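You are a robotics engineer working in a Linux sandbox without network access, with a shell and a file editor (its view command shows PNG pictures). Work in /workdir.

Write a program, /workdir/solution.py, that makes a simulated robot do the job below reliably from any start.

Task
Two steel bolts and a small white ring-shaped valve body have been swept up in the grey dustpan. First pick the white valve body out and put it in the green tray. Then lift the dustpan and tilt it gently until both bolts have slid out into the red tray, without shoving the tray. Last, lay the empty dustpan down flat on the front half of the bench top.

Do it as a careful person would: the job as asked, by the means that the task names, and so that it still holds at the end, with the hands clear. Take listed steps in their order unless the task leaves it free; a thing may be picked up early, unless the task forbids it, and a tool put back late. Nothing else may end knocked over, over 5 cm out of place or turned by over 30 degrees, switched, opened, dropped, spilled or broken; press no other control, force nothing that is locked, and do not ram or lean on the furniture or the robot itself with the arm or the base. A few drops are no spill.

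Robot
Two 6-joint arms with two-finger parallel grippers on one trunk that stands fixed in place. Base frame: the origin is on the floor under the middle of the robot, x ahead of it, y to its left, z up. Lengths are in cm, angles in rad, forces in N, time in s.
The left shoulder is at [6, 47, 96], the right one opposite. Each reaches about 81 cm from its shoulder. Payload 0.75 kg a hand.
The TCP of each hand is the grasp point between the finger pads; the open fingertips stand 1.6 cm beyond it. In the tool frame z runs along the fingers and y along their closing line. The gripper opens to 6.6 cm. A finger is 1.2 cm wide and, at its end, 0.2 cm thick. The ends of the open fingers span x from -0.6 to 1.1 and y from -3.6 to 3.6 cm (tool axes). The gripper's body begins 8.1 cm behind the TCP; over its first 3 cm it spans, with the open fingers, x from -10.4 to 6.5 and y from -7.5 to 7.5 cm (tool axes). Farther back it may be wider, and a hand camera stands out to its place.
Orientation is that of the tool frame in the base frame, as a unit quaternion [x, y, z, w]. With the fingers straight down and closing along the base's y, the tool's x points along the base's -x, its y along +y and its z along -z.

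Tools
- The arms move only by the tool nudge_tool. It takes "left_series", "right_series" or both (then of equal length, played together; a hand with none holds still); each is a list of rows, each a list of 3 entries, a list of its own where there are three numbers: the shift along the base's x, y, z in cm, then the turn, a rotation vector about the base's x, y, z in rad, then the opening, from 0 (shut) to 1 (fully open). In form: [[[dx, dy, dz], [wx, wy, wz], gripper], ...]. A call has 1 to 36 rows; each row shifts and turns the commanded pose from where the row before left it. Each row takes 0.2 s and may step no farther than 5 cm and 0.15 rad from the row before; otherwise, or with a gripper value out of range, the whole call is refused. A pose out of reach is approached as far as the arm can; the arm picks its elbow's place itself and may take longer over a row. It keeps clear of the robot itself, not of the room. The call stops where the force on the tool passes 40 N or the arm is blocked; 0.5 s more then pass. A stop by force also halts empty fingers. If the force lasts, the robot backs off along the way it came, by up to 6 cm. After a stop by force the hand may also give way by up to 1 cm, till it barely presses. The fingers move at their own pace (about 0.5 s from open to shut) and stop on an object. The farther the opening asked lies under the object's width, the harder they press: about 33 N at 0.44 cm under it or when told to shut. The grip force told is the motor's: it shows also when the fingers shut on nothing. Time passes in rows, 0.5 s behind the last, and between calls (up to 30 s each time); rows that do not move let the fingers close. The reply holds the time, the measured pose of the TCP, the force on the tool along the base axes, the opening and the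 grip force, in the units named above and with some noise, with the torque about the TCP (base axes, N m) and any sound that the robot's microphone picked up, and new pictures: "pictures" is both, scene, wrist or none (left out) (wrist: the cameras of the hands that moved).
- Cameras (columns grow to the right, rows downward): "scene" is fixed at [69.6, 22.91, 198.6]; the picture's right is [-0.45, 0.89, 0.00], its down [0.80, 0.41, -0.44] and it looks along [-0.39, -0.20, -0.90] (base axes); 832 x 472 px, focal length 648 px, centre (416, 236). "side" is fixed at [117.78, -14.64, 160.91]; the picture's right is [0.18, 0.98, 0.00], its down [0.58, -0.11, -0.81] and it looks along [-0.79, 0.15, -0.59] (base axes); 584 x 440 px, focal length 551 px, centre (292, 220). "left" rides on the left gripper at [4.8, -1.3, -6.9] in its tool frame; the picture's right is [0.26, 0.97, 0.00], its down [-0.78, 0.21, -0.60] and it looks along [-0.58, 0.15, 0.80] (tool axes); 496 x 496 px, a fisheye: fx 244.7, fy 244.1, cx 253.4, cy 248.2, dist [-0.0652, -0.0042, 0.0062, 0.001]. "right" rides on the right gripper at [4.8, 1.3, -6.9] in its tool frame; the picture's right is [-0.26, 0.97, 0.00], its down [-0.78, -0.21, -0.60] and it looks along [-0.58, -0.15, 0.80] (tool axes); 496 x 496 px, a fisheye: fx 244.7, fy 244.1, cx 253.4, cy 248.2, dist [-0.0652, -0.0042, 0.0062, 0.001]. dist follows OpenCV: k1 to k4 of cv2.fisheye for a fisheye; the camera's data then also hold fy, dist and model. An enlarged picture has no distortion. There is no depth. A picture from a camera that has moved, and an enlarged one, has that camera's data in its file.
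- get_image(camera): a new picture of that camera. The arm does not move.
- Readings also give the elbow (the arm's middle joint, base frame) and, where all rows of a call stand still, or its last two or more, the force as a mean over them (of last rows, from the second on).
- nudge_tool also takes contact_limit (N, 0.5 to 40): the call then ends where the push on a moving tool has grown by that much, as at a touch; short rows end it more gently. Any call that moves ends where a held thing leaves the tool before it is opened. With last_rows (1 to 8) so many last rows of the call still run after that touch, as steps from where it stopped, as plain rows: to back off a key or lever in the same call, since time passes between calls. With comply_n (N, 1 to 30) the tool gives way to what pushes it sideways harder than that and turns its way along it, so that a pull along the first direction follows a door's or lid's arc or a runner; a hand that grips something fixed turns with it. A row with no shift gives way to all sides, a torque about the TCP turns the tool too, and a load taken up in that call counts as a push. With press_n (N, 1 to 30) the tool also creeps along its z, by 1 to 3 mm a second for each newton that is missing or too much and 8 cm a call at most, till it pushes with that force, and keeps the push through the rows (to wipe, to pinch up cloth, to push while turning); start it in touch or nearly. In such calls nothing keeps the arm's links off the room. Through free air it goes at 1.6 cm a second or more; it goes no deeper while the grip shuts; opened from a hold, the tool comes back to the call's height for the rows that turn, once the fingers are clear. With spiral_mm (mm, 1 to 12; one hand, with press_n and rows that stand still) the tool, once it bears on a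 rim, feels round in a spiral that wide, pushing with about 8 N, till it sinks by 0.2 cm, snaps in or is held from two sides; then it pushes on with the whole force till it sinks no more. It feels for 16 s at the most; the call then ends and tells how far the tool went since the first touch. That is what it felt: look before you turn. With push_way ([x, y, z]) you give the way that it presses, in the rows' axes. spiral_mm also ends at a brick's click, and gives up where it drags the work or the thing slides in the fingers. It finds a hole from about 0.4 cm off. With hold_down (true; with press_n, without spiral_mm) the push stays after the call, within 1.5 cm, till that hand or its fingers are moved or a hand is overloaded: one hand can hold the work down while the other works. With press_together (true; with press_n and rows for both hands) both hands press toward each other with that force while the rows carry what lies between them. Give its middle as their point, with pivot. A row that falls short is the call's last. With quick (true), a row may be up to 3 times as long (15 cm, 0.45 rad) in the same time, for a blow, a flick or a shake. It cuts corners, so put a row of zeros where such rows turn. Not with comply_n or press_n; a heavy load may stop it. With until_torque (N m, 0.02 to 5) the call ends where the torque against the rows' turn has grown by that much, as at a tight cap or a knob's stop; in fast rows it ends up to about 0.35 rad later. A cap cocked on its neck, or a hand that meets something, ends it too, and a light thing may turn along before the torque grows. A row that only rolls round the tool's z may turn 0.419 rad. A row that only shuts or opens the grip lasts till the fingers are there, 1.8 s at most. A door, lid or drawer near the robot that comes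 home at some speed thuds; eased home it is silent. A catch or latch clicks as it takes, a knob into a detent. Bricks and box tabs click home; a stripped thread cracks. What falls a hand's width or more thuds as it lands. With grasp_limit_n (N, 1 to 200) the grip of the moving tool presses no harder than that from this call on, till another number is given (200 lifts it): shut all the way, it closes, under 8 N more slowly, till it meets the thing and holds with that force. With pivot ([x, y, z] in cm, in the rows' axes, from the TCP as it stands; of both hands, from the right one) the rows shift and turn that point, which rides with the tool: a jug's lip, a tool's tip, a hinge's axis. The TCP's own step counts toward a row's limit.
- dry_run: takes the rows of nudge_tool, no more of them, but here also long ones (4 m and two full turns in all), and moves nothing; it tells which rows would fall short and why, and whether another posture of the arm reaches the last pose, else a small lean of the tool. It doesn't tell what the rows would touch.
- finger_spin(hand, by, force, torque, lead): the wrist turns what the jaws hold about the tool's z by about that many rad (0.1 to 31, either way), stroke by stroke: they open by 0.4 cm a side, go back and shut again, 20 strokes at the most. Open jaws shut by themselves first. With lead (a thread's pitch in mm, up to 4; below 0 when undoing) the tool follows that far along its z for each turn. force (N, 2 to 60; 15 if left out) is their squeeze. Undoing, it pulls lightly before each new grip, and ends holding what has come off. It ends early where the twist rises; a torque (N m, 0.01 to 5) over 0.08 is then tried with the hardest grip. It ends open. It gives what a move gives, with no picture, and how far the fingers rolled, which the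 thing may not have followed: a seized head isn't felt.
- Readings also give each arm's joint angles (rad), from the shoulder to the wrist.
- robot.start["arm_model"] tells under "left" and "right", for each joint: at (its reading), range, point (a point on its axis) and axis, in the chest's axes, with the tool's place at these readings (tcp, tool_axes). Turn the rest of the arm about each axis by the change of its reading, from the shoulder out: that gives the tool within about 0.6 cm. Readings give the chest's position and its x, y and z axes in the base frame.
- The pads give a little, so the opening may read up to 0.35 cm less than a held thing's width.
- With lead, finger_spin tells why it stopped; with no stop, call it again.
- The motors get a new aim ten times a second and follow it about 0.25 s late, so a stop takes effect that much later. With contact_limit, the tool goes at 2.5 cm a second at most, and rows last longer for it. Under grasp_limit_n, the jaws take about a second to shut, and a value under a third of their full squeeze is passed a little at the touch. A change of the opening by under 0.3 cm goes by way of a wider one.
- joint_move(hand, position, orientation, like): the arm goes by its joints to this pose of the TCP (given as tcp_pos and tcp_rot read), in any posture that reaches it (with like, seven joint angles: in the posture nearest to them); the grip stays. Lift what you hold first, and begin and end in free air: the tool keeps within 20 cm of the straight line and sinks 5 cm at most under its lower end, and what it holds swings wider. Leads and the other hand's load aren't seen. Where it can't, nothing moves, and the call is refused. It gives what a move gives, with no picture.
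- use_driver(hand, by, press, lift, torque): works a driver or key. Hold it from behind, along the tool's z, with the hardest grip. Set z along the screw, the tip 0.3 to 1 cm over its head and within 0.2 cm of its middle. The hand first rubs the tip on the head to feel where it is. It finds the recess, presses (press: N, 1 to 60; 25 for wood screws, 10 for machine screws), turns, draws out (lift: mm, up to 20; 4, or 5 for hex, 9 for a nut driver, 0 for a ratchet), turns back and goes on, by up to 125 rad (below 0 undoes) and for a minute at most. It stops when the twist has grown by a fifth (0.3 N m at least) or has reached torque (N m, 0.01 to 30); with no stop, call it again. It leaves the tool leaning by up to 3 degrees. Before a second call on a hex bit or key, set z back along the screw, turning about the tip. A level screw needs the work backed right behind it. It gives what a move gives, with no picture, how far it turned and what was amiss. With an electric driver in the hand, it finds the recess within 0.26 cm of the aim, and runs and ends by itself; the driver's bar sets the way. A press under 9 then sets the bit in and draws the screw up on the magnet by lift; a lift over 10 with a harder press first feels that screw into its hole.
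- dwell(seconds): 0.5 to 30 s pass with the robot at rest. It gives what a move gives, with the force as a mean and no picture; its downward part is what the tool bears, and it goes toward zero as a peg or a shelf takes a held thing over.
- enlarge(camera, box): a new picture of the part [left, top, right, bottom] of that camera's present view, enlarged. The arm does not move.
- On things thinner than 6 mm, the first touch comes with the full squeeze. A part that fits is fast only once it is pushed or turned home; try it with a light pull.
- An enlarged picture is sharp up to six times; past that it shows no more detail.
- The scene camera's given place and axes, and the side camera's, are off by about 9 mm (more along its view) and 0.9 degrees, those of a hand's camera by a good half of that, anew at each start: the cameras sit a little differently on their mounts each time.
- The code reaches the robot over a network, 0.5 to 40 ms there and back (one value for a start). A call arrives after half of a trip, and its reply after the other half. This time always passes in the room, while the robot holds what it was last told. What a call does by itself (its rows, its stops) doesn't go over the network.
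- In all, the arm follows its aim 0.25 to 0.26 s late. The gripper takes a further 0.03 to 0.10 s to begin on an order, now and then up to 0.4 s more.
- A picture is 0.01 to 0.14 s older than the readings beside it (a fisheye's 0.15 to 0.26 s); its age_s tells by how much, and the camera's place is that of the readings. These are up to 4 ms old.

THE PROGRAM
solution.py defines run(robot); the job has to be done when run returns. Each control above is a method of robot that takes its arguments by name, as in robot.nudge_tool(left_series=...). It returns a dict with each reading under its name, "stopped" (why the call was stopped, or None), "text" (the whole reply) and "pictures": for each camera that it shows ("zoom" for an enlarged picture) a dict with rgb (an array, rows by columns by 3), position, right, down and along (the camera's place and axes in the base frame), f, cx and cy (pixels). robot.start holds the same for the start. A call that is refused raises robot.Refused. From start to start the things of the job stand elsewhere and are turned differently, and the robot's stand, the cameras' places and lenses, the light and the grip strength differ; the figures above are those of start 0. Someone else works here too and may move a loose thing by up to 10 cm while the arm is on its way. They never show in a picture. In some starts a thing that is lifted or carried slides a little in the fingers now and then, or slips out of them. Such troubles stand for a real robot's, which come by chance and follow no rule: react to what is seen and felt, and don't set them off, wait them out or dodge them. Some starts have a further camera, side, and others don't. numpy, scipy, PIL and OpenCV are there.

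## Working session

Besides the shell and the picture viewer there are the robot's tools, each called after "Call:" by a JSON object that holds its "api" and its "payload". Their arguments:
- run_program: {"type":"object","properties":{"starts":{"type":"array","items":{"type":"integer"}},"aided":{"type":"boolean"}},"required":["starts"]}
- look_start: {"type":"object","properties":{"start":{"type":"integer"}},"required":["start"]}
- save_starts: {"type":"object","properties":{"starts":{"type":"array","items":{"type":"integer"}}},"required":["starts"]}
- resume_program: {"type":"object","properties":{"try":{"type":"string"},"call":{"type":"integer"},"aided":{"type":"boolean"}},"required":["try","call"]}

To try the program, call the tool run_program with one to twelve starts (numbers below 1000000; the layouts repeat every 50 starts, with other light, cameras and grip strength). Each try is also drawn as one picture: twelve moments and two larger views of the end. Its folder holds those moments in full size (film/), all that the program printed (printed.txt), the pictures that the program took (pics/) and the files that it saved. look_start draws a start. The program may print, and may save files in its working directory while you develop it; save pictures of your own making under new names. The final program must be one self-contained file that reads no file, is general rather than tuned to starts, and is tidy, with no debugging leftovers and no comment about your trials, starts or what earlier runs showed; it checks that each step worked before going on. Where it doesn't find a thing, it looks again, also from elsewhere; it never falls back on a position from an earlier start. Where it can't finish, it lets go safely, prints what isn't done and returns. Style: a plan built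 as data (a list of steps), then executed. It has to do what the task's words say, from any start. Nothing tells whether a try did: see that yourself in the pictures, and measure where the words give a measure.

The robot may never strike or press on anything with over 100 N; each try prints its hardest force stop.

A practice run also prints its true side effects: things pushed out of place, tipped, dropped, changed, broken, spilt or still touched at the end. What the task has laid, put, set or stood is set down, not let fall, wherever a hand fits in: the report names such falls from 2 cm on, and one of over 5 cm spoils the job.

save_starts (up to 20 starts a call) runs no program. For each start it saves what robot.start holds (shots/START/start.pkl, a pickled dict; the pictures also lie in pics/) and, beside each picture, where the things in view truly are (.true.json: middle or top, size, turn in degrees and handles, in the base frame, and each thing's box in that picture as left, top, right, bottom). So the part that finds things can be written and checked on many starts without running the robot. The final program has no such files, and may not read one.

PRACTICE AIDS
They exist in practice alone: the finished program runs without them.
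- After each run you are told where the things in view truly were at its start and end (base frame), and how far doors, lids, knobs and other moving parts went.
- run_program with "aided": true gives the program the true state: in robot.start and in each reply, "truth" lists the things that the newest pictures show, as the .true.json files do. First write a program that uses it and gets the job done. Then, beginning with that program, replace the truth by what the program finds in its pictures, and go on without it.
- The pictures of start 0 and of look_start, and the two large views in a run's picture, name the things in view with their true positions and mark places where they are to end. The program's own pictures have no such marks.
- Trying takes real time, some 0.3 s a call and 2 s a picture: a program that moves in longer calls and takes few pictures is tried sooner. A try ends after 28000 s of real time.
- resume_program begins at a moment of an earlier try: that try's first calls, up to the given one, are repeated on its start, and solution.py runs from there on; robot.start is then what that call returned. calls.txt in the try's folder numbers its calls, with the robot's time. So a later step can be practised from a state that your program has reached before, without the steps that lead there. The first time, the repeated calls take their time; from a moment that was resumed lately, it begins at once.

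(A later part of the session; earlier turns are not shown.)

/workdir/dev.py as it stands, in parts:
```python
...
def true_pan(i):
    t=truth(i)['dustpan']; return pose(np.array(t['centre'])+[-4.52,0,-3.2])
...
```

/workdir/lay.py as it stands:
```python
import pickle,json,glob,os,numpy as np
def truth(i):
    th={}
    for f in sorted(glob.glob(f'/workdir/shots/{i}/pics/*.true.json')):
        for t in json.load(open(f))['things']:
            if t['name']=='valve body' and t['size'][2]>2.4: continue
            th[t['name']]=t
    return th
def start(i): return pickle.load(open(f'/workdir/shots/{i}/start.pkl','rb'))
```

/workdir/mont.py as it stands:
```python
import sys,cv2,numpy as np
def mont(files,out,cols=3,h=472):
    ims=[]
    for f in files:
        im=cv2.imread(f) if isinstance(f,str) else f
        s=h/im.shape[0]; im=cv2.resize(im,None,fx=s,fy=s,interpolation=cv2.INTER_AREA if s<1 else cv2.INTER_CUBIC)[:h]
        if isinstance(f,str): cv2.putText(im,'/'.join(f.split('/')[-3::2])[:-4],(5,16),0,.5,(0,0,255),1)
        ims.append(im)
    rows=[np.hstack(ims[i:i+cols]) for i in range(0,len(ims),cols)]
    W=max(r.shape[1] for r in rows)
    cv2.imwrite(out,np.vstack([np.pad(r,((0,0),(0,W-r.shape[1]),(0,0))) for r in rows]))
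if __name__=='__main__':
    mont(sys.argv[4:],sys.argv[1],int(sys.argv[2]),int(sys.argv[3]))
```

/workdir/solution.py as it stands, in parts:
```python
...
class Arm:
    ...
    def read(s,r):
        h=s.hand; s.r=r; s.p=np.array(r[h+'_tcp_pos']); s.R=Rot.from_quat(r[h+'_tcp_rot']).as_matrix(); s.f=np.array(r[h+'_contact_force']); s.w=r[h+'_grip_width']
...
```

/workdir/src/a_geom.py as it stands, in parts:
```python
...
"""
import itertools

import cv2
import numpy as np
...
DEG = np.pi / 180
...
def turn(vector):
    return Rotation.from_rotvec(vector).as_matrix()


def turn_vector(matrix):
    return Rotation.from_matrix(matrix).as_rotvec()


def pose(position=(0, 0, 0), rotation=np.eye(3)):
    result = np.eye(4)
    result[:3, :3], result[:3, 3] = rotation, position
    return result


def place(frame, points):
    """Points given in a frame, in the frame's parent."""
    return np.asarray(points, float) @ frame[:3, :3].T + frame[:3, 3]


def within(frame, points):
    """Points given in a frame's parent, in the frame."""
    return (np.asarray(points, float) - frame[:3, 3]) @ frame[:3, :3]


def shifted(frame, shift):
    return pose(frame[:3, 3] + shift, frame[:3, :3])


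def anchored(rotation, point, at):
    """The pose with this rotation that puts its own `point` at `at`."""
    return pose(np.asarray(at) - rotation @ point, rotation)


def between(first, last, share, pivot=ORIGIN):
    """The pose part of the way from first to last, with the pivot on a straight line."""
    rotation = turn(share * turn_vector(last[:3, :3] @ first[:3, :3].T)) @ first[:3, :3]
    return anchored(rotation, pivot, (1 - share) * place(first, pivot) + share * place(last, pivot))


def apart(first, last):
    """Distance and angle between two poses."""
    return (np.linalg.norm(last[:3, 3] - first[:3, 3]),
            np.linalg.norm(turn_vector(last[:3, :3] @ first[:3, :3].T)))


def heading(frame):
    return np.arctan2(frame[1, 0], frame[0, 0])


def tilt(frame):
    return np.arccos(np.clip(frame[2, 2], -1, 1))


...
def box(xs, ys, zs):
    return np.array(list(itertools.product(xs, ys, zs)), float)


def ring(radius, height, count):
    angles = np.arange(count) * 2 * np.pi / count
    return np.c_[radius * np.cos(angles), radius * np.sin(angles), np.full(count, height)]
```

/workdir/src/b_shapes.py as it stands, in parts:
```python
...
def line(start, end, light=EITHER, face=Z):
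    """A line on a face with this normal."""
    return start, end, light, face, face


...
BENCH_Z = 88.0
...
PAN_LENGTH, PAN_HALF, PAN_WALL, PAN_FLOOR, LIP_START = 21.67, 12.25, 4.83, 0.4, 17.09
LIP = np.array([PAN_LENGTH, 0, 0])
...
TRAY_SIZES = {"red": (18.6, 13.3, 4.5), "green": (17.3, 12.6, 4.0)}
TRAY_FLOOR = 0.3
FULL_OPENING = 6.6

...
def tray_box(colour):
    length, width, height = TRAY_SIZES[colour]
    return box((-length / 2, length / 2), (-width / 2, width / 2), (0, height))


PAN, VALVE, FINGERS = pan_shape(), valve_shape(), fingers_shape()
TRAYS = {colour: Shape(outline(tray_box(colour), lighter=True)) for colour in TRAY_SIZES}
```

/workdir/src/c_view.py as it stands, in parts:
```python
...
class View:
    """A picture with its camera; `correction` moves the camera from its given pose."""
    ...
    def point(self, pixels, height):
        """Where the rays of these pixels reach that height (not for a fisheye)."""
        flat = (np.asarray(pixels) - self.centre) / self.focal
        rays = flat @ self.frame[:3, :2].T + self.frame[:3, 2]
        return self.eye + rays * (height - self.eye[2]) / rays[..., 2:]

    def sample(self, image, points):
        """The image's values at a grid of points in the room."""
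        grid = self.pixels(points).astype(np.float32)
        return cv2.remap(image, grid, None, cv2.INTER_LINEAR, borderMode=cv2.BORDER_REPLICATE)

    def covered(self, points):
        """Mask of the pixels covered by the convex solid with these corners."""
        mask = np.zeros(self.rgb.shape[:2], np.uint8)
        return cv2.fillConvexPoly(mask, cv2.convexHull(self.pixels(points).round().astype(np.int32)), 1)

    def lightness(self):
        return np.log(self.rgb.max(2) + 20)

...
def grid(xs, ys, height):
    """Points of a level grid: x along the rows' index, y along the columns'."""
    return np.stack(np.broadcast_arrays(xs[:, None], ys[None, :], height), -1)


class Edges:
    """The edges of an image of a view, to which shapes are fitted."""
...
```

```bash
cd /workdir; cat > src/d_sight.py <<'E'
# ---------------------------------------------------------------- finding the things

class Setback(Exception):
    """A check has failed."""


def expect(condition, complaint):
    if not condition:
        raise Setback(complaint)


def leeway(level, height=0, tip=0, yaw=0):
    """How far a guessed pose may be off: shifts in cm, turns in degrees."""
    return np.array([level, level, height, tip * DEG, tip * DEG, yaw * DEG])


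class SceneCamera:
    def __init__(self, robot):
        self.robot = robot
        self.correction = pose()

    def wide(self):
        return View(self.robot.get_image(camera="scene")["pictures"]["scene"], self.correction)

    def zoom(self, points, margin):
        """An enlarged view of these points and so many cm around them."""
        whole = View(self.robot.start["pictures"]["scene"], self.correction)
        pixels = whole.pixels(np.reshape(points, (-1, 1, 3)) + ring(margin, 0, 12)).reshape(-1, 2)
        corners = *pixels.min(0).clip(0, whole.size - 80), *pixels.max(0).clip(80, whole.size)
        reply = self.robot.enlarge(camera="scene", box=[int(value) for value in corners])
        return View(reply["pictures"]["zoom"], self.correction)


def find_tray(view, colour, last=None):
    """Pose of the tray, or None. Near its last pose it is found even if mostly hidden."""
    tint = view.tint(colour)
    labels, _ = ndimage.label(tint > 0.15)
    guesses = [] if last is None else [(last, leeway(0.2, yaw=1)), (last, leeway(5, yaw=12))]
    for label in np.argsort(-np.bincount(labels.ravel())[1:])[:3] + 1:
        spots = view.point(np.argwhere(labels == label)[:, ::-1], BENCH_Z + TRAY_SIZES[colour][2] / 2)
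        middle, sides, angle = cv2.minAreaRect(spots[:, :2].astype(np.float32))
        if min(sides) > 11.5 and 15 < max(sides) < 28:
            yaw = (angle + 90 * (sides[1] > sides[0])) * DEG
            guesses.append((pose((*middle, BENCH_Z), turn(yaw * Z)), leeway(1, yaw=5)))
    edges = Edges(view, tint.clip(0, 0.3), weakest=0.03)
    best, needed = None, 0.2
    for guess, spread in guesses:
        tray, share = edges.fit(TRAYS[colour], guess, spread)
        if share > needed:
            best, needed = tray, share + 0.1
    return best


def things_in_tray(view, colour, tray):
    """Area in cm2 that things of another colour cover on the tray's floor."""
    length, width, height = TRAY_SIZES[colour]
    half = np.array([length, width]) / 2 - 0.6
    spots = grid(*(np.arange(-reach, reach, CELL) for reach in half), 1.2)
    eye = within(tray, view.eye)
    at_rim = spots + (eye - spots) * (height - 1.2) / (eye[2] - 1.2)
    foreign = view.sample(view.tint(colour), place(tray, spots))
    foreign = (foreign < 0.5 * np.median(foreign)) & (abs(at_rim[..., :2]) < half).all(-1)
    return ndimage.binary_opening(foreign).sum() * CELL ** 2


def things_in_pan(view, pan):
    """Points, in the pan's frame, of the bright things that lie on its floor."""
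    spots = grid(np.arange(1.0, LIP_START - 0.5, CELL), np.arange(1.0 - PAN_HALF, PAN_HALF - 1.0, CELL), 1.3)
    light = ndimage.grey_opening(ndimage.gaussian_filter(view.sample(view.lightness(), place(pan, spots)), 0.7), 3)
    bright = (light > np.median(light) + 0.1) & (ndimage.white_tophat(light, round(3 / CELL)) > 0.18)
    labels, _ = ndimage.label(bright)
    return spots[bright & (np.bincount(labels.ravel())[labels] * CELL ** 2 > 0.6)]


E
sed -i 's/^FULL_OPENING = 6.6$/CELL = 0.2  # spacing of the grids on which floors are searched/' src/b_shapes.py
cat > t1.py <<'E'
from dev import *
ims=[]
for i in range(40):
    s=start(i); v=View(s['pictures']['scene']); t0=time.time(); E=Edges(v,v.lightness()); g=true_pan(i); th=truth(i)
    T,sh=E.fit(PAN,g,leeway(2,yaw=1),LIP/2); o=''
    for c,n,k in(('red','scrap tray',90),('green','passed tray',0)):
        t=find_tray(v,c)
        o+=' | none' if t is None else ' | %s %.1f %.1f'%(t[:2,3]-th[n]['centre'][:2]-(T-g)[:2,3],(heading(t)/DEG-th[n]['yaw']-k+90)%180-90,things_in_tray(v,c,t))
    b=things_in_pan(v,T); V,s2=E.fit(VALVE,T@pose((9,0,1.55)),leeway(6),tries=8000)
    print(i,o,'| %.1f'%(len(b)*.04),b.min(0)[:2],b.max(0)[:2],within(T,V[:3,3]),round(s2,2),round(time.time()-t0,1))
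E
python3 t1.py
```

```text
0  | [-0.23 -0.48] 0.4 0.0 | [-0.35  0.18] -0.1 0.0 | 4.8 [ 6.8  -3.45] [9.6  8.95] [8.41 7.93 1.55] 1.0 3.5
1  | [-0.05  0.22] -0.4 0.0 | [-0.51  0.29] -0.3 0.0 | 2.5 [ 8.   -1.45] [9.6  8.55] [8.46 7.88 1.55] 0.88 2.9
2  | [0.87 0.27] -0.3 0.0 | [ 0.24 -0.74] 0.6 0.0 | 2.0 [ 8.2  -1.05] [10.    8.35] [8.42 7.8  1.55] 0.93 3.0
3  | [-0.09 -0.84] 0.3 0.0 | [-0.12  0.89] 0.5 0.0 | 1.3 [7.   6.95] [8.   8.55] [8.18 8.01 1.55] 0.89 3.2
4  | [-0.28 -0.63] -1.1 0.0 | [0.16 0.19] -0.8 0.0 | 3.7 [ 7.   -3.65] [9.6  9.15] [8.21 8.14 1.55] 0.98 3.3
5  | [ 0.36 -0.21] 1.0 0.0 | [-0.6   0.02] 0.5 0.0 | 5.8 [ 6.8  -4.05] [9.6  8.95] [8.33 7.96 1.55] 0.91 3.4
6  | [-0.03 -0.07] -0.5 0.0 | [0.33 0.47] 0.3 0.0 | 4.2 [7.4  0.75] [9.8  9.35] [8.22 7.97 1.55] 1.0 3.5
7  | [0.21 0.63] 0.1 0.0 | [-0.33  0.4 ] 0.7 0.0 | 5.8 [ 7.   -5.45] [9.6  9.15] [8.51 7.88 1.55] 0.96 3.2
8  | [-0.1  -0.13] 0.7 0.0 | [-0.81  0.29] 0.3 0.0 | 10.5 [ 6.6  -5.65] [9.4  9.35] [8.32 8.03 1.55] 1.0 3.5
9  | [ 0.05 -0.19] -0.6 0.0 | [0.09 0.16] 0.4 0.0 | 4.4 [ 7.2  -0.85] [9.6  9.15] [8.42 7.88 1.55] 0.89 2.9
10  | [ 0.04 -0.6 ] 0.4 0.0 | [0.28 0.41] -0.2 0.0 | 9.0 [ 6.8  -5.45] [9.4  9.55] [8.22 8.14 1.55] 0.88 3.1
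11  | [-0.8  -0.13] -1.2 0.0 | [ 0.61 -0.01] -0.6 0.0 | 2.9 [ 6.8  -5.45] [9.4  8.35] [8.3  8.04 1.55] 0.91 3.0
12  | [-0.24 -0.42] -0.8 0.0 | [-0.1   0.23] 0.1 0.0 | 8.1 [ 6.6  -5.65] [9.4  9.15] [8.32 8.05 1.55] 1.0 2.8
13  | [ 0.46 -0.43] 0.8 0.0 | [-0.87  0.12] 1.6 0.0 | 2.7 [6.8  6.95] [9.4  8.55] [8.33 7.99 1.55] 0.96 2.4
14  | [-0.22 -0.68] 0.4 0.0 | [-0.27  0.33] -1.5 0.0 | 5.4 [ 6.6  -0.85] [9.4  9.35] [8.28 8.08 1.55] 0.98 3.5
15  | [-0.54 -0.71] -0.6 0.0 | [ 0.04 -0.24] -1.0 0.0 | 3.9 [ 7.   -1.05] [9.6  9.15] [8.52 7.87 1.55] 0.89 2.6
16  | [-0.21 -0.22] -0.2 0.0 | [-0.1  -0.04] 0.6 0.0 | 3.1 [6.8  6.95] [9.6  9.35] [8.33 7.97 1.55] 0.96 2.7
17  | [-0.85  0.03] -0.8 0.0 | [ 0.4  -0.25] -0.4 0.0 | 3.1 [6.8  6.75] [9.6  9.15] [8.38 7.92 1.55] 0.91 3.3
18  | [-0.42 -0.36] -0.4 0.0 | [0.3  1.23] -1.6 0.0 | 6.0 [ 7.4  -5.45] [10.    9.75] [8.27 8.04 1.55] 0.96 3.3
19  | [-0.21  0.11] -0.3 0.0 | [ 0.04 -0.25] -0.3 0.0 | 5.1 [ 7.   -3.65] [9.6  8.35] [8.44 7.92 1.55] 0.93 3.5
20  | [-0.14 -0.98] -0.2 0.0 | [-0.07  0.75] 0.0 0.0 | 0.6 [7.6  8.95] [8.4  9.35] [8.17 8.09 1.55] 0.86 2.1
21  | [0.18 0.27] 0.7 0.0 | [ 0.1  -0.45] 0.3 0.0 | 6.2 [ 7.   -5.25] [9.6  8.95] [8.49 7.92 1.55] 0.93 2.1
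22  | [ 0.85 -0.21] 0.5 0.0 | [-0.05 -0.3 ] -1.5 0.0 | 5.4 [ 7.   -4.65] [9.6  8.95] [8.57 7.81 1.55] 0.93 1.7
23  | [-0.02 -0.15] -0.1 0.0 | [-0.09  0.12] -0.3 0.0 | 7.2 [ 6.8  -5.45] [9.6  9.35] [8.38 7.95 1.55] 0.98 2.5
24  | [-0.46 -1.67] 0.2 0.0 | [-0.25  0.59] -0.7 0.0 | 5.3 [ 6.6  -5.65] [9.4  8.95] [8.15 8.09 1.55] 0.98 2.6
25  | [ 0.21 -0.3 ] 0.9 0.0 | [-0.48  0.65] 0.5 0.0 | 5.0 [ 6.8  -1.05] [9.6  9.35] [8.38 8.05 1.55] 0.8 2.7
26  | [0.3 0.3] 0.4 0.0 | [-0.33  0.24] -0.9 0.0 | 4.6 [6.8  2.75] [9.4  9.35] [8.41 7.96 1.55] 0.95 2.6
27  | [-0.22 -0.36] 0.8 0.0 | [-0.2  -0.01] 0.4 0.0 | 4.5 [ 6.8  -3.85] [9.6  8.95] [8.35 7.97 1.55] 0.98 2.7
28  | [ 0.11 -0.12] 0.5 0.0 | [-0.29  0.32] 0.8 0.0 | 2.2 [7.   6.95] [9.4  8.75] [8.29 8.01 1.55] 1.0 2.9
29  | [-0.24 -0.14] 0.2 0.0 | [0.15 0.02] -0.6 0.0 | 6.0 [ 7.   -1.05] [9.6  9.55] [8.33 7.93 1.55] 0.95 3.3
30  | [-0.31 -0.27] -0.3 0.0 | [ 0.54 -0.21] -1.1 0.0 | 11.2 [ 7.2  -4.45] [9.8  9.55] [8.4  7.96 1.55] 0.84 3.6
31  | [-0.21 -0.53] 0.2 0.0 | [-0.32 -0.16] -0.8 0.0 | 4.2 [ 7.   -3.05] [9.6  9.15] [8.41 7.94 1.55] 0.96 1.9
32  | [-0.19 -0.41] 0.1 7.0 | [-0.03  0.76] -1.2 0.0 | 4.8 [7.2  5.15] [9.8  9.55] [8.3  8.02 1.55] 0.95 2.7
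33  | [ 0.22 -0.21] 0.4 0.0 | [-0.42 -0.16] -0.6 0.0 | 3.3 [ 7.   -1.45] [9.6  8.95] [8.45 7.92 1.55] 0.91 2.2
34  | [ 0.77 -0.16] 1.1 0.0 | [-0.7   0.36] 0.6 0.0 | 1.8 [7.8  6.95] [9.4  9.35] [8.18 8.11 1.55] 0.68 1.8
35  | [-0.06  0.15] -0.2 3.7 | [0.01 0.07] 0.1 0.0 | 7.8 [ 7.   -3.05] [9.6  9.15] [8.24 7.92 1.55] 0.93 1.9
36  | [-0.34 -0.7 ] -0.5 0.0 | [-0.22  0.82] 0.4 0.0 | 1.6 [7.8  7.55] [9.4  9.35] [8.26 8.13 1.55] 0.77 1.6
37  | [0.33 0.48] 1.0 0.0 | [-0.66  0.12] 1.2 0.0 | 9.3 [ 7.   -5.65] [9.6  9.15] [8.42 7.91 1.55] 0.84 1.6
38  | [ 0.1  -0.43] 1.2 0.0 | [-0.48 -0.1 ] 1.2 0.0 | 10.4 [ 6.8  -5.05] [9.6  9.15] [8.45 7.93 1.55] 0.93 1.8
39  | [-0.18 -0.12] -0.7 0.0 | [0.23 0.33] -0.7 3.0 | 9.9 [ 7.2  -4.65] [9.8  9.55] [8.32 7.98 1.55] 0.93 1.6
```

```bash
cd /workdir; python3 -c "
from lay import *
s=start(0); print(list(s)); 
for h in('left','right'):
  m=s['arm_model'][h]; print(m if not isinstance(m,dict) else {k:(v if k!='joints' else [(j['range']) for j in v]) for k,v in m.items()})" | cut -c1-900
cat > src/e_arm.py <<'E'
# ---------------------------------------------------------------- the arms

UPPER_ARM, UPPER_ARM_BEND, FOREARM, HAND = 30.59, 0.196, 30.0, 20.0
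JOINT_RANGES = np.array([(-2.2, 2.2), (-1.81, 1.22), (0.04, 3.1), (-3.05, 3.05), (0, 2.2), (-3.05, 3.05)])
FULL_OPENING = 6.6


def pointing(bearing, lean):
    """Tool rotation with level jaws and the fingers leaning from straight down toward a bearing."""
    return turn(bearing * Z) @ turn((np.pi - lean) * Y)


def hand_clearance(tool, opening, points):
    """Least distance from the fingers, camera and body of a hand to these points."""
    half = opening / 2
    low, high = np.array([((-0.6, half, 0), (1.1, half + 0.7, 1.6)), ((-1.3, half, -3), (1.6, half + 2, 0)),
                          ((-1.8, half, -8), (2.0, half + 4, -3)), ((3.3, 0, -8.1), (6.2, 3, -6.7)),
                          ((-10.4, 0, -14), (6.5, 7.5, -8.1))]).transpose(1, 0, 2)
    local = within(tool, points)[:, None]
    local[..., 1] = abs(local[..., 1])
    return np.linalg.norm(local - local.clip(low, high), axis=-1).min()


class Arm:
    """An arm whose readings are corrected by what its camera sees."""

    def __init__(self, robot, hand):
        self.robot, self.hand = robot, hand
        self.side = 1 if hand == "left" else -1
        self.shoulder = np.array(robot.start["chest position"]) + (6, 47 * self.side, 0)
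        self.parking = pose(self.shoulder + (17, 13 * self.side, 21), pointing(0.65 * self.side, 0))
        self.offset, self.twist = np.zeros(3), np.eye(3)
        self.mount = None
        self.note(robot.start)
        self.opening = FULL_OPENING
        self.aim = self.reading[:3, 3]

    def note(self, reply):
        rotation = Rotation.from_quat(reply[f"{self.hand}_tcp_rot"]).as_matrix()
        self.reading = pose(reply[f"{self.hand}_tcp_pos"], rotation)
        self.width = reply[f"{self.hand}_grip_width"]
        if reply.get("stopped"):
            self.aim = self.reading[:3, 3]
            raise Setback(f"the {self.hand} arm stopped ({reply['stopped']})")

    @property
    def pose(self):
        return pose(self.reading[:3, 3] + self.offset, self.twist @ self.reading[:3, :3])

    @property
    def sag(self):
        """How far the tool hangs below where it was sent."""
        return self.aim[2] - self.reading[2, 3]

    def posture(self, tool):
        """Joint angles for a tool pose, and the distance from shoulder to wrist."""
        wrist = place(tool, -HAND * Z) - self.shoulder
        reach = np.linalg.norm(wrist)
        bearing, slope = np.arctan2(wrist[1], wrist[0]), np.arccos(wrist[2] / reach)
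        upper, lower = (np.arccos(np.clip((a * a + reach * reach - b * b) / (2 * a * reach), -1, 1))
                        for a, b in ((UPPER_ARM, FOREARM), (FOREARM, UPPER_ARM)))
        rest = (turn(bearing * Z) @ turn((slope + lower) * Y)).T @ tool[:3, :3]
        return np.array([bearing, slope - upper - UPPER_ARM_BEND, upper + lower + UPPER_ARM_BEND,
                         np.arctan2(rest[1, 2], rest[0, 2]), tilt(rest), np.arctan2(rest[2, 1], -rest[2, 0])]), reach

    def strain(self, tool):
        """0 for a pose well within reach, 1 at the arm's limits and more beyond."""
        angles, reach = self.posture(tool)
        room = np.r_[(UPPER_ARM + FOREARM - 1.5 - reach) / 5, ((angles[:, None] - JOINT_RANGES) * (3, -3)).ravel()]
        return ((1 - room).clip(0) ** 2).sum()

    def play(self, steps):
        rows = [[list(map(float, shift)), list(map(float, rotation)), self.opening / FULL_OPENING]
                for shift, rotation in steps]
        self.aim = self.aim + sum(shift for shift, _ in steps)
        for first in range(0, len(rows), 36):
            self.note(self.robot.nudge_tool(**{f"{self.hand}_series": rows[first:first + 36]}))

    def move(self, goal, speed=10.0, turn_speed=0.4, pivot=ORIGIN):
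        """Ease to the goal, with the tool's point `pivot` on a straight line."""
        start = self.pose
        distance, angle = apart(start, goal)
        times = np.linspace(0, 1, 2 + int(max(distance / speed, angle / turn_speed) / 0.2))
        path = [between(start, goal, share, pivot) for share in (*(times ** 2 * (3 - 2 * times)), 1)]
        self.play([(b[:3, 3] - a[:3, 3], turn_vector(b[:3, :3] @ a[:3, :3].T)) for a, b in zip(path, path[1:])])

    def settle(self, goal, tolerance=0.3, pivot=ORIGIN, **speeds):
        """Move to the goal and make up for what the soft joints fall short."""
        for _ in range(6):
            self.move(goal, pivot=pivot, **speeds)
            distance, angle = apart(self.pose @ pose(pivot), goal @ pose(pivot))
            if distance < tolerance and angle < max(0.02, tolerance / 30):
                break
        expect(distance < tolerance + 1.5, f"the {self.hand} hand did not get to its place")

    def swing(self, goal):
        """Go through free air by the joints, in the posture that the plans reckon with."""
        angles = np.insert(self.posture(goal)[0] * (-self.side, 1, 1, -self.side, 1, -self.side), 2, 0)
        self.note(self.robot.joint_move(hand=self.hand, position=goal[:3, 3].tolist(), like=angles.tolist(),
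                                        orientation=Rotation.from_matrix(goal[:3, :3]).as_quat().tolist()))
        self.aim, self.offset, self.twist = goal[:3, 3], np.zeros(3), np.eye(3)

    def rise(self, height):
        if self.pose[2, 3] < height - 3:
            self.settle(at_height(self.pose, height), tolerance=3)

    def approach(self, goal):
        """Come down to the goal from above."""
        self.rise(self.parking[2, 3] - 6)
        self.swing(at_height(goal, self.parking[2, 3] - 6))
        self.settle(goal, tolerance=1)

    def park(self):
        if apart(self.reading, self.parking)[0] > 4:
            self.rise(self.parking[2, 3] - 6)
            self.swing(self.parking)

    def grip(self, opening):
        self.opening = opening
        self.play([(ORIGIN, ORIGIN)] * 3)

    def look(self):
        """The edges in a new picture. The first one with open fingers tells how the camera sits."""
        reply = self.robot.get_image(camera=self.hand)
        picture, to_tool = reply["pictures"][self.hand], np.linalg.inv(self.reading)
        if self.mount is None:
            view = View(picture, to_tool)
            fingers, share = Edges(view, view.lightness(), 0.03).fit(FINGERS, pose(), leeway(0.5, 0.5, 0.3, 0.3),
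                                                                     view.eye, tries=3000)
            expect(share > 0.75, f"the {self.hand} camera does not show the fingertips")
            self.mount = np.linalg.inv(fingers)
        view = View(picture, self.pose @ self.mount @ to_tool)
        return Edges(view, view.lightness())

    def align(self, edges, shape, known, spread):
        """Correct the readings by where the hand's camera shows a thing whose pose is known."""
        seen, share = edges.fit(shape, known, spread, within(known, edges.view.eye), tries=6000)
        expect(share > 0.35, f"the {self.hand} camera does not show the thing where it was")
        true = known @ np.linalg.inv(seen) @ self.pose
        self.offset, self.twist = true[:3, 3] - self.reading[:3, 3], true[:3, :3] @ self.reading[:3, :3].T


E
python3 - <<'E'
s=open('/workdir/src/a_geom.py').read()
s=s.replace('''def anchored(''','''def at_height(frame, height):
    return shifted(frame, (height - frame[2, 3]) * Z)


def anchored(''').replace("import itertools\n","import itertools\nfrom collections import namedtuple\n")
open('/workdir/src/a_geom.py','w').write(s)
E
cat > src/f_plans.py <<'E'
# ---------------------------------------------------------------- choosing grasps and poses

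PINCH = np.array([0.35, 0, 0.9])  # where the valve body's middle is held, in the tool frame
PINCH_OPENING, HANDLE_OPENING = 4.8, 5.2
CARRY_Z = BENCH_Z + 6.3  # underside of a carried thing: just clear of all rims
CARRY_PITCH, STEEPEST_PITCH = -3 * DEG, 36 * DEG
BOLT_ROW = np.array([0.9, 5.9])  # half size of the two bolts as they leave the lip


def rim_points(frame, corners):
    """Points along the upper rim of an upright box."""
    top = corners[[1, 3, 7, 5]]
    return place(frame, np.linspace(top, np.roll(top, 1, 0), 30).reshape(-1, 3))


def choose_pinch(arm, valve, obstacles):
    """The tool pose that holds the valve body with least strain and clear of the obstacles."""
    def cost(choice):
        tool = anchored(pointing(*choice), PINCH, valve)
        crowding = max(0, 1.3 - hand_clearance(tool, PINCH_OPENING, obstacles))
        return 2 * arm.strain(tool) + 3 * crowding ** 2 + choice[1] ** 2 + 0.03 * arm.posture(tool)[0][5] ** 2

    choices = itertools.product(np.arange(-180, 180, 10) * DEG, np.arange(0, 46, 5) * DEG)
    return anchored(pointing(*min(choices, key=cost)), PINCH, valve)


def choose_release(arm, tray):
    """The tool pose that stands the held valve body in the middle of the green tray."""
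    spot = place(tray, (TRAY_FLOOR + VALVE_HEIGHT / 2) * Z)
    rim = rim_points(tray, tray_box("green"))
    tools = [anchored(turn(yaw * Z) @ arm.pose[:3, :3], PINCH, spot) for yaw in np.arange(-90, 91, 10) * DEG]
    return min(tools, key=lambda tool: 3 * arm.strain(tool) + 0.2 * apart(tool, arm.pose)[1]
               - min(2, hand_clearance(tool, PINCH_OPENING, rim)))


def handle_grip(skew):
    """Tool pose in the pan's frame: one finger along the top of the handle, one along its underside."""
    rotation = turn(2 * DEG * Y) @ turn(skew * Z) @ turn(-90 * DEG * X) @ pointing(0, 90 * DEG)
    return anchored(rotation, (0.25, 0.3, -0.5), HANDLE_GRIP - 0.5 * X)


def pouring(tray, yaw, pitch, aside=0):
    """Pose of the pan with its lip just over the red tray; the bolts lie `aside` of its middle."""
    lip = tray[:3, 3] - turn(yaw * Z) @ (2.5, aside, 0)
    lip[2] = CARRY_Z + PAN_LENGTH * max(0, -np.sin(pitch))
    return anchored(turn(yaw * Z) @ turn(pitch * Y), LIP, lip)


def choose_pouring_yaw(arm, grip, trays):
    """Cost and heading of the best pour: within reach, the row of bolts well inside the rim."""
    inside = np.array(TRAY_SIZES["red"][:2]) / 2 - 0.6
    green_rim = rim_points(trays["green"], tray_box("green"))

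    def cost(yaw):
        tools = [pouring(trays["red"], yaw, pitch) @ grip for pitch in np.linspace(CARRY_PITCH, STEEPEST_PITCH, 3)]
        room = (inside - abs(turn((yaw - heading(trays["red"])) * Z)[:2, :2]) @ BOLT_ROW).min()
        return 4 * max(map(arm.strain, tools)) - room + 0.5 * yaw ** 2 - min(2, hand_clearance(tools[0], 2, green_rim))

    return min((cost(yaw), yaw) for yaw in np.arange(-90, 31, 3) * DEG)


def choose_handle_grip(arm, pan, trays):
    """The straightest grip, which is the firmest, with which the arm can both lift and pour."""
    def cost(skew):
        grip = handle_grip(skew)
        return 4 * arm.strain(pan @ grip) + choose_pouring_yaw(arm, grip, trays)[0] + 5 * skew ** 2

    return handle_grip(min(np.arange(12, 31, 6) * DEG, key=cost))


def choose_resting_place(former, obstacles):
    """A flat pose of the pan near its former one that keeps clear of the obstacles."""
    local = within(former, obstacles)[:, :2]

    def cost(shift):
        gaps = local - local.clip(PAN_BOX[0, :2] + shift[:2], PAN_BOX[-1, :2] + shift[:2])
        return 0.5 * abs(shift[0]) + 0.1 * abs(shift[1]) - min(2, np.linalg.norm(gaps, axis=1).min())

    return former @ pose(min(box((-1, -0.5, 0), np.arange(-12, 12.1, 0.25), [0]), key=cost))


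E
cat > src/g_job.py <<'E'
# ---------------------------------------------------------------- the job

class Job:
    """What is known about the things, and the actions of the plan."""

    def __init__(self, robot):
        self.camera = SceneCamera(robot)
        self.left, self.right = Arm(robot, "left"), Arm(robot, "right")
        self.trays = {"red": None, "green": None}
        self.pan = self.pan_home = self.grip = self.clutter = self.contents = self.valve = None

    def survey(self):
        """With both arms out of the way, find the trays and the resting pan; gives a close view."""
        self.left.park()
        self.right.park()
        wide = self.camera.wide()
        pan, share = Edges(wide, wide.lightness()).fit(PAN, pose((38, 0, BENCH_Z)), (10, 14, 0, 0, 0, 0.25),
                                                       LIP / 2, tries=20000)
        expect(share > 0.45, "the dustpan is not to be seen")
        view = self.camera.zoom(place(pan, np.vstack([PAN_BOX, HANDLE])), 2)
        edges = Edges(view, view.lightness())
        pan, share = edges.fit(PAN, pan, leeway(0.7, 1.5, 0.5, 1), LIP / 2)
        expect(share > 0.45, "the dustpan does not lie flat on the bench")
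        lift = (BENCH_Z - place(pan, LIP / 2)[2]) * Z
        self.pan = anchored(turn(heading(pan) * Z), LIP / 2, place(pan, LIP / 2) + lift)
        self.camera.correction = shifted(self.camera.correction, lift)
        for seen in (wide, view):
            seen.frame[:3, 3] += lift
        for colour in self.trays:
            self.follow_tray(wide, colour)
        self.contents = things_in_pan(view, self.pan)
        self.clutter = clutter_beyond(wide, self.pan)
        return edges

    def follow_tray(self, view, colour):
        tray = find_tray(view, colour, self.trays[colour])
        expect(tray is not None, f"the {colour} tray is not to be seen")
        self.trays[colour] = tray

    def rims(self):
        return np.vstack([rim_points(tray, tray_box(colour)) for colour, tray in self.trays.items()])

    # The valve body, with the left hand.

    def pick_valve(self):
        arm, edges = self.left, self.survey()
        valve, share = edges.fit(VALVE, self.pan @ pose((9, 0, PAN_FLOOR + VALVE_HEIGHT / 2)), leeway(6), tries=10000)
        expect(share > 0.6, "the valve body is not to be seen")
        others = place(self.pan, self.contents)
        others = others[np.linalg.norm(others - valve[:3, 3], axis=1) > 2.2]
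        walls = place(self.pan, PAN.samples[PAN.samples[:, 0, 2] > 1, 0])
        pinch = choose_pinch(arm, valve[:3, 3], np.vstack([others, walls, self.rims()]))
        arm.grip(FULL_OPENING)
        arm.approach(pinch @ pose(-13 * Z))
        arm.align(arm.look(), PAN, self.pan, leeway(1.8, 1.2, 3, 3))
        arm.grip(PINCH_OPENING)
        for stand_off, spread in ((4, leeway(0.6, 0.3)), (0.8, leeway(0.3, 0.2))):
            arm.settle(shifted(pinch, stand_off * Z), speed=5)
            arm.align(arm.look(), VALVE, valve, spread)
        arm.settle(pinch, speed=3)
        arm.grip(0)
        self.check_valve_held()
        arm.settle(shifted(arm.pose, (CARRY_Z - BENCH_Z) * Z), tolerance=0.7, speed=4)
        self.check_valve_held()

    def check_valve_held(self):
        expect(1.9 < self.left.width < 3.3, "the valve body is not between the fingers")

    def put_valve(self):
        arm = self.left
        for _ in range(4):
            self.follow_tray(self.camera.wide(), "green")
            release = choose_release(arm, self.trays["green"])
            above = shifted(release, (CARRY_Z - BENCH_Z) * Z)
            if apart(arm.pose, above)[0] < 1.5:
                break
            arm.settle(above, tolerance=0.7, speed=7)
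            self.check_valve_held()
        arm.settle(shifted(release, 0.8 * Z), tolerance=0.5, speed=4)
        arm.move(shifted(release, -0.7 * Z), speed=1.5)
        arm.grip(PINCH_OPENING)
        arm.park()
        self.check_valve_in_tray()

    def check_valve_in_tray(self):
        view = self.camera.zoom(self.trays["green"][:3, 3], 20)
        self.follow_tray(view, "green")
        expect(things_in_tray(view, "green", self.trays["green"]) > 2, "the valve body is not in the green tray")

    # The dustpan, with the right hand.

    def lift_pan(self):
        arm = self.right
        self.survey()
        self.pan_home = self.pan
        grip = choose_handle_grip(arm, self.pan, self.trays)
        arm.grip(FULL_OPENING)
        arm.approach(self.pan @ shifted(grip, (-8, -1, 9)))
        arm.align(arm.look(), PAN, self.pan, leeway(1.8, 1.2, 3, 3))
        arm.grip(HANDLE_OPENING)
        arm.settle(self.pan @ shifted(grip, (-2, -4.5, 8)), tolerance=0.7, speed=6)
        for shift in ((-2, -4.5, 0.3), ORIGIN):
            arm.settle(self.pan @ shifted(grip, shift), speed=4)
            arm.align(arm.look(), PAN, self.pan, leeway(0.3, 0.3, 0.7, 0.7))
        arm.settle(self.pan @ grip, tolerance=0.25)
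        arm.grip(0)
        self.check_pan_held()
        self.grip = np.linalg.inv(self.pan) @ arm.pose
        self.carry(self.pan @ pose((-1, 0, CARRY_Z - BENCH_Z), turn(CARRY_PITCH * Y)), speed=3)

    def check_pan_held(self):
        expect(1.9 < self.right.width < 3.0, "the dustpan's handle is not squarely between the fingers")

    def follow_pan(self):
        """See how the carried pan sits in the hand, what lies in it and where the red tray is."""
        self.check_pan_held()
        guess = self.right.pose @ np.linalg.inv(self.grip)
        view = self.camera.zoom(np.vstack([place(guess, PAN_BOX), place(self.trays["red"], tray_box("red"))]), 3)
        self.pan, share = Edges(view, view.lightness()).fit(PAN, guess, leeway(1, 1, 2.5, 3), HANDLE_GRIP, tries=4000)
        expect(share > 0.35, "the dustpan has swung round in the fingers")
        self.grip = np.linalg.inv(self.pan) @ self.right.pose
        self.contents = things_in_pan(view, self.pan)
        self.follow_tray(view, "red")

    def carry(self, goal, speed=4.0, turn_speed=0.1, tolerance=1.0):
        for _ in range(8):
            way = np.linalg.norm(place(goal, PAN_BOX) - place(self.pan, PAN_BOX), axis=1).max()
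            if way < tolerance:
                return
            stop = between(self.pan @ self.grip, goal @ self.grip, 1 / np.ceil(way / 22))
            self.right.settle(stop, 0.6, within(self.grip, LIP), speed=speed, turn_speed=turn_speed)
            self.follow_pan()
        expect(way < 2.5, "the dustpan does not follow the hand")

    def pour_bolts(self):
        _, yaw = choose_pouring_yaw(self.right, self.grip, self.trays)
        for pitch, turn_speed in ((CARRY_PITCH, 0.12), (14 * DEG, 0.08), (21 * DEG, 0.03), (28 * DEG, 0.03)):
            self.carry(pouring(self.trays["red"], yaw, pitch), turn_speed=turn_speed)
        self.carry(shifted(pouring(self.trays["red"], yaw, 0), Z), tolerance=2)

    def lay_pan_down(self):
        arm = self.right
        rest = choose_resting_place(self.pan_home, np.vstack([self.clutter, self.rims()]))
        self.carry(at_height(rest, CARRY_Z + 0.5), turn_speed=0.12)
        self.carry(shifted(rest, 1.5 * Z), speed=3, tolerance=0.8)
        arm.move(shifted(rest @ self.grip, -np.clip(arm.sag, 0.5, 3.5) * Z), speed=1.5)
        self.follow_pan()
        self.release_pan()
        self.survey()

    def release_pan(self):
        arm = self.right
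        self.grip = None
        arm.grip(HANDLE_OPENING)
        arm.settle(shifted(arm.pose, self.pan[:3, :3] @ (-2, -5, 0.3)), tolerance=0.7, speed=4)
        arm.park()


Step = namedtuple("Step", "goal action back")

PLAN = [
    Step("pick the valve body out of the dustpan", Job.pick_valve, back=0),
    Step("put the valve body in the green tray", Job.put_valve, back=1),
    Step("lift the dustpan", Job.lift_pan, back=0),
    Step("pour the bolts into the red tray", Job.pour_bolts, back=1),
    Step("lay the dustpan down on the bench", Job.lay_pan_down, back=2),
]


def run(robot):
    job = Job(robot)
    for step in PLAN:
        try:
            step.action(job)
        except (Setback, robot.Refused) as trouble:
            print(f"Could not {step.goal}: {trouble}.")
            return
E
cat >> src/d_sight.py <<'E'
def clutter_beyond(view, pan):
    """Points on the bench, around the front of the resting pan, that dark or coloured things cover."""
    spots = place(pan, grid(np.arange(0, PAN_LENGTH + 4, 0.5), np.arange(-27, 27, 0.5), 1.0))
    darkest = view.sample(view.rgb.min(2), spots)
    outside = view.sample(view.covered(place(pan, PAN.samples[:, 0])), spots) == 0
    return spots[ndimage.binary_opening(outside & (darkest < 0.5 * np.percentile(darkest, 80)))]


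E
cat > devwrap.py <<'E'


# ==== dev
import pickle as _pk, time as _tm
np.set_printoptions(precision=2,suppress=True,linewidth=220)
_LOG=[]; _TR={}
def _ps(T): return '%s%s'%(T[:3,3],Rotation.from_matrix(T[:3,:3]).as_euler('ZYX',degrees=True).round(1))
class _R:
    def __init__(s,r): s._r=r; s.start=r.start; s.Refused=r.Refused; s.n=0
    def __getattr__(s,name):
        def call(**kw):
            r=getattr(s._r,name)(**kw); s.n+=1
            _LOG.append((s.n,name,kw,{k:v for k,v in r.items() if k!='pictures'}))
            h=kw.get('hand') or ('left' if 'left_series' in kw else 'right' if 'right_series' in kw else None)
            if h:
                d=np.sum([x[0] for x in kw[h+'_series']],0) if name=='nudge_tool' else ''
                print('  #%d t%.0f'%(s.n,r['t']),name[:5],h[0],d,'->',np.array(r[h+'_tcp_pos']),'F',np.round(r[h+'_contact_force']),'w',r[h+'_grip_width'],r['stopped'] or '',*[(k,v) for k,v in r.items() if 'sound' in k or 'heard' in k or 'reach' in k])
            else:
                print('  #%d'%s.n,name,kw['camera'],' | '.join('%s %s y%d t%d z%s'%(t['name'][:5],t['centre'],t['yaw'],t['tilt'],t['foot_top_z'][0]) for t in r.get('truth',[]) if t['name'] in('dustpan','bolt','valve body','scrap tray','passed tray') and _new(t)))
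            return r
        return call
def _new(t):
    k=(t['name'],tuple(t['centre']),t['yaw']); n=k not in _TR; _TR[k]=1; return n
_fit=Edges.fit
def _fit2(s,shape,guess,spread,*a,**k):
    T,sh=_fit(s,shape,guess,spread,*a,**k); nm=[n for n,v in globals().items() if v is shape]
    if nm: print('     fit',nm[0],_ps(T),'d',T[:3,3]-guess[:3,3],(turn_vector(T[:3,:3]@guess[:3,:3].T)/DEG).round(1),'share %.2f'%sh); _LOG.append((0,'fit',nm[0],s.view.frame.copy(),guess,T,sh))
    return T,sh
Edges.fit=_fit2
def _wrap(name,fmt):
    f=globals()[name]
    def g(*a,**k):
        r=f(*a,**k); print('    ',name,fmt(r,*a)); return r
    globals()[name]=g
_wrap('find_tray',lambda r,*a:(a[1],None if r is None else _ps(r)))
_wrap('things_in_tray',lambda r,*a:r)
_wrap('things_in_pan',lambda r,*a:(round(len(r)*.04,1),r.min(0)[:2],r.max(0)[:2]) if len(r) else 0)
_wrap('choose_pinch',lambda r,arm,v,o,*a:(r[:3,2],r[:3,1],round(arm.posture(r)[1],1),round(hand_clearance(r,PINCH_OPENING,o),2)))
_wrap('choose_pouring_yaw',lambda r,*a:np.array([r[0],r[1]/DEG]))
_wrap('choose_handle_grip',lambda r,*a:round(np.arcsin(r[1,2])/DEG))
_wrap('choose_resting_place',lambda r,f,*a:within(f,r[:3,3]))
def _step(s):
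    def act(job): print('==',s.goal); s.action(job)
    return s._replace(action=act)
PLAN=[_step(s) for s in PLAN]
_run=run
def run(robot):
    t0=_tm.process_time()
    try: _run(_R(robot))
    except Exception:
        import traceback; print(traceback.format_exc())
    finally:
        _pk.dump(_LOG,open('log.pkl','wb')); print('cpu %.0f'%(_tm.process_time()-t0)); print('\n'*3000)
E
cat > mk.sh <<'E'
cd /workdir; cat src/[a-z]_*.py > clean.py; if [ "$1" = final ]; then cp clean.py solution.py; else cat clean.py devwrap.py > solution.py; fi; python3 -c "import solution" && wc -l clean.py
E
sed -i 's/\[a-d\]_/[a-f]_/' dev.py; sh mk.sh; python3 -c "
from lay import *
for i in range(40): t=truth(i); print(i,t['dustpan']['centre'][:2],t['scrap tray']['centre'][:2],end=' ; ')"
```

```text
['stopped', 'text', 't', 'left_tcp_pos', 'left_tcp_rot', 'left_contact_force', 'left_wrist_torque', 'left_grip_width', 'left_finger_force', 'left_joint angles', 'left_elbow', 'right_tcp_pos', 'right_tcp_rot', 'right_contact_force', 'right_wrist_torque', 'right_grip_width', 'right_finger_force', 'right_joint angles', 'right_elbow', 'chest position', 'chest axes', 'pictures', 'arm_model']
{'at': [-0.00035, -0.3098, 0.0, 1.48562, 0.00052, 1.97292, -0.0007], 'range': [[-3.05433, 3.05433], [-1.81514, 1.22173], [0.0, 0.0], [0.03491, 3.10669], [-3.05433, 3.05433], [-1.8326, 2.19911], [-3.05433, 3.05433]], 'point': [[6.0, 47.0, -4.81], [6.0, 47.0, 0.0], [6.0, 47.0, 0.0], [2.52, 47.0, 30.39], [20.98, 47.0, 38.08], [30.21, 47.01, 41.93], [30.14, 47.0, 31.46]], 'axis': [[0.0, 0.0, -1.0], [-0.0003, 1.0, 0.0], [0.0, 0.0, 0.0], [-0.0003, 1.0, 0.0], [-0.923, -0.0003, -0.3848], [-0.0001, 1.0, -0.0005], [0.0071, 0.0005, 1.0]], 'slides': [False, False, False, False, False, False, False], 'tcp': [30.08, 47.0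, 21.96], 'tool_axes': [[-1.0, -0.0002, 0.0063], [-0.0002, 1.0, -0.0005], [-0.0063, -0.0005, -1.0]]}
{'at': [1.03952, 0.28676, 0.0, 0.76096, 0.00192, 2.10644, 1.03882], 'range': [[-3.05433, 3.05433], [-1.81514, 1.22173], [0.0, 0.0], [0.03491, 3.10669], [-3.05433, 3.05433], [-1.8326, 2.19911], [-3.05433, 3.05433]], 'point': [[6.0, -47.0, -4.8], [6.0, -47.0, 0.0], [6.0, -47.0, 0.0], [13.19, -34.76, 27.09], [21.97, -19.82, 37.08], [26.36, -12.36, 42.08], [26.27, -12.46, 31.61]], 'axis': [[0.0, 0.0, 1.0], [-0.8622, 0.5066, 0.0], [0.0, 0.0, 0.0], [-0.8622, 0.5066, 0.0], [0.4388, 0.7468, 0.4997], [-0.8627, 0.5057, 0.0017], [-0.0078, -0.0099, -0.9999]], 'slides': [False, False, False, False, False, False, False], 'tcp': [26.21, -12.55, 22.11], 'tool_axes': [[-1.0, -0.001, 0.007], [-0.001, 1.0, -0.0099], [-0.007, -0.0099, -0.9999]]}
844 clean.py
0 [43.9, -1.0] [49.0, -29.0] ; 1 [38.9, -1.0] [52.4, -33.9] ; 2 [43.9, 4.0] [50.7, -20.3] ; 3 [43.9, -1.0] [40.4, -39.1] ; 4 [48.9, -6.0] [55.8, -31.5] ; 5 [43.9, -1.0] [44.6, -37.9] ; 6 [43.9, -6.0] [49.8, -41.8] ; 7 [48.9, -1.0] [54.6, -40.2] ; 8 [38.9, -6.0] [42.7, -33.9] ; 9 [43.9, 4.0] [43.5, -33.5] ; 10 [38.9, -6.0] [46.9, -31.6] ; 11 [48.9, 4.0] [51.3, -32.7] ; 12 [43.9, -1.0] [53.2, -26.3] ; 13 [48.9, -1.0] [51.2, -45.5] ; 14 [38.9, 4.0] [39.2, -31.8] ; 15 [33.9, -11.0] [47.3, -40.2] ; 16 [43.9, 9.0] [45.5, -36.1] ; 17 [48.9, -6.0] [47.4, -42.7] ; 18 [43.9, -6.0] [42.4, -41.9] ; 19 [48.9, -6.0] [50.2, -43.5] ; 20 [48.9, -1.0] [59.2, -34.6] ; 21 [48.9, 4.0] [61.5, -24.3] ; 22 [43.9, -6.0] [46.5, -52.3] ; 23 [33.9, -11.0] [34.7, -53.9] ; 24 [38.9, -6.0] [43.9, -38.3] ; 25 [48.9, -6.0] [55.1, -37.8] ; 26 [43.9, -6.0] [53.2, -33.7] ; 27 [43.9, -6.0] [48.4, -36.5] ; 28 [43.9, -6.0] [51.5, -31.6] ; 29 [43.9, -6.0] [44.2, -38.5] ; 30 [43.9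, -11.0] [49.2, -40.6] ; 31 [43.9, -1.0] [51.8, -33.2] ; 32 [43.9, -1.0] [50.5, -33.8] ; 33 [38.9, 4.0] [42.6, -30.1] ; 34 [48.9, -6.0] [57.6, -40.2] ; 35 [38.9, -6.0] [43.8, -39.2] ; 36 [48.9, -1.0] [52.5, -38.5] ; 37 [43.9, -6.0] [47.9, -42.9] ; 38 [43.9, -1.0] [45.0, -36.8] ; 39 [43.9, -1.0] [52.4, -26.1] ; 
```

Call:
{"api": "run_program", "payload": {"starts": [6], "aided": true}}

```text
start 6: the program ran to its end; ended at 186 s after 101 calls; force stops 0; side effects: none; picture: runs/012_start6/film.png
truly, at the start (base frame, cm): valve body middle [47.7, 2.0, 89.5], turned -90.0 degrees; passed tray middle [42.2, 30.6, 90.0], turned 133.0 degrees; dustpan middle [43.9, -6.0, 91.2], turned 0.0 degrees; scrap tray middle [49.8, -41.8, 90.2], turned 166.0 degrees; bolt middle [47.7, -3.0, 89.2], turned -90.0 degrees; bolt middle [47.7, -9.0, 89.2], turned -90.0 degrees; bench top top [55.0, 10.0, 88.0], turned -90.0 degrees
truly, at the end (base frame, cm): valve body middle [42.5, 31.6, 89.4], turned -140.0 degrees; passed tray middle [41.5, 31.3, 90.0], turned 133.0 degrees; dustpan middle [44.0, -8.4, 91.2], turned 0.0 degrees; scrap tray middle [49.8, -41.8, 90.2], turned 166.0 degrees; bolt middle [53.1, -46.5, 88.9], turned -86.0 degrees; bolt middle [50.6, -42.8, 88.9], turned 104.0 degrees; bench top top [55.0, 10.0, 88.0], turned -90.0 degrees
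truly, parts that move: kitchen scale tare button slides from 0 (shut) to 2 (open) mm: -0 at the start, -0 to -0 on the way, -0 at the end; seal test button slides from 0 (shut) to 4 (open) mm: -0 at the start, -0 to -0 on the way, -0 at the end; pressure plate slides from 0 (shut) to 52 (open) mm: 0 at the start, 0 to 0 on the way, 0 at the end; right press button slides from 0 (shut) to 4 (open) mm: -0 at the start, -0 to -0 on the way, -0 at the end; sealing screw turns from 0 (shut) to 1980 (open) degrees: 0 at the start, 0 to 0 on the way, 0 at the end
```

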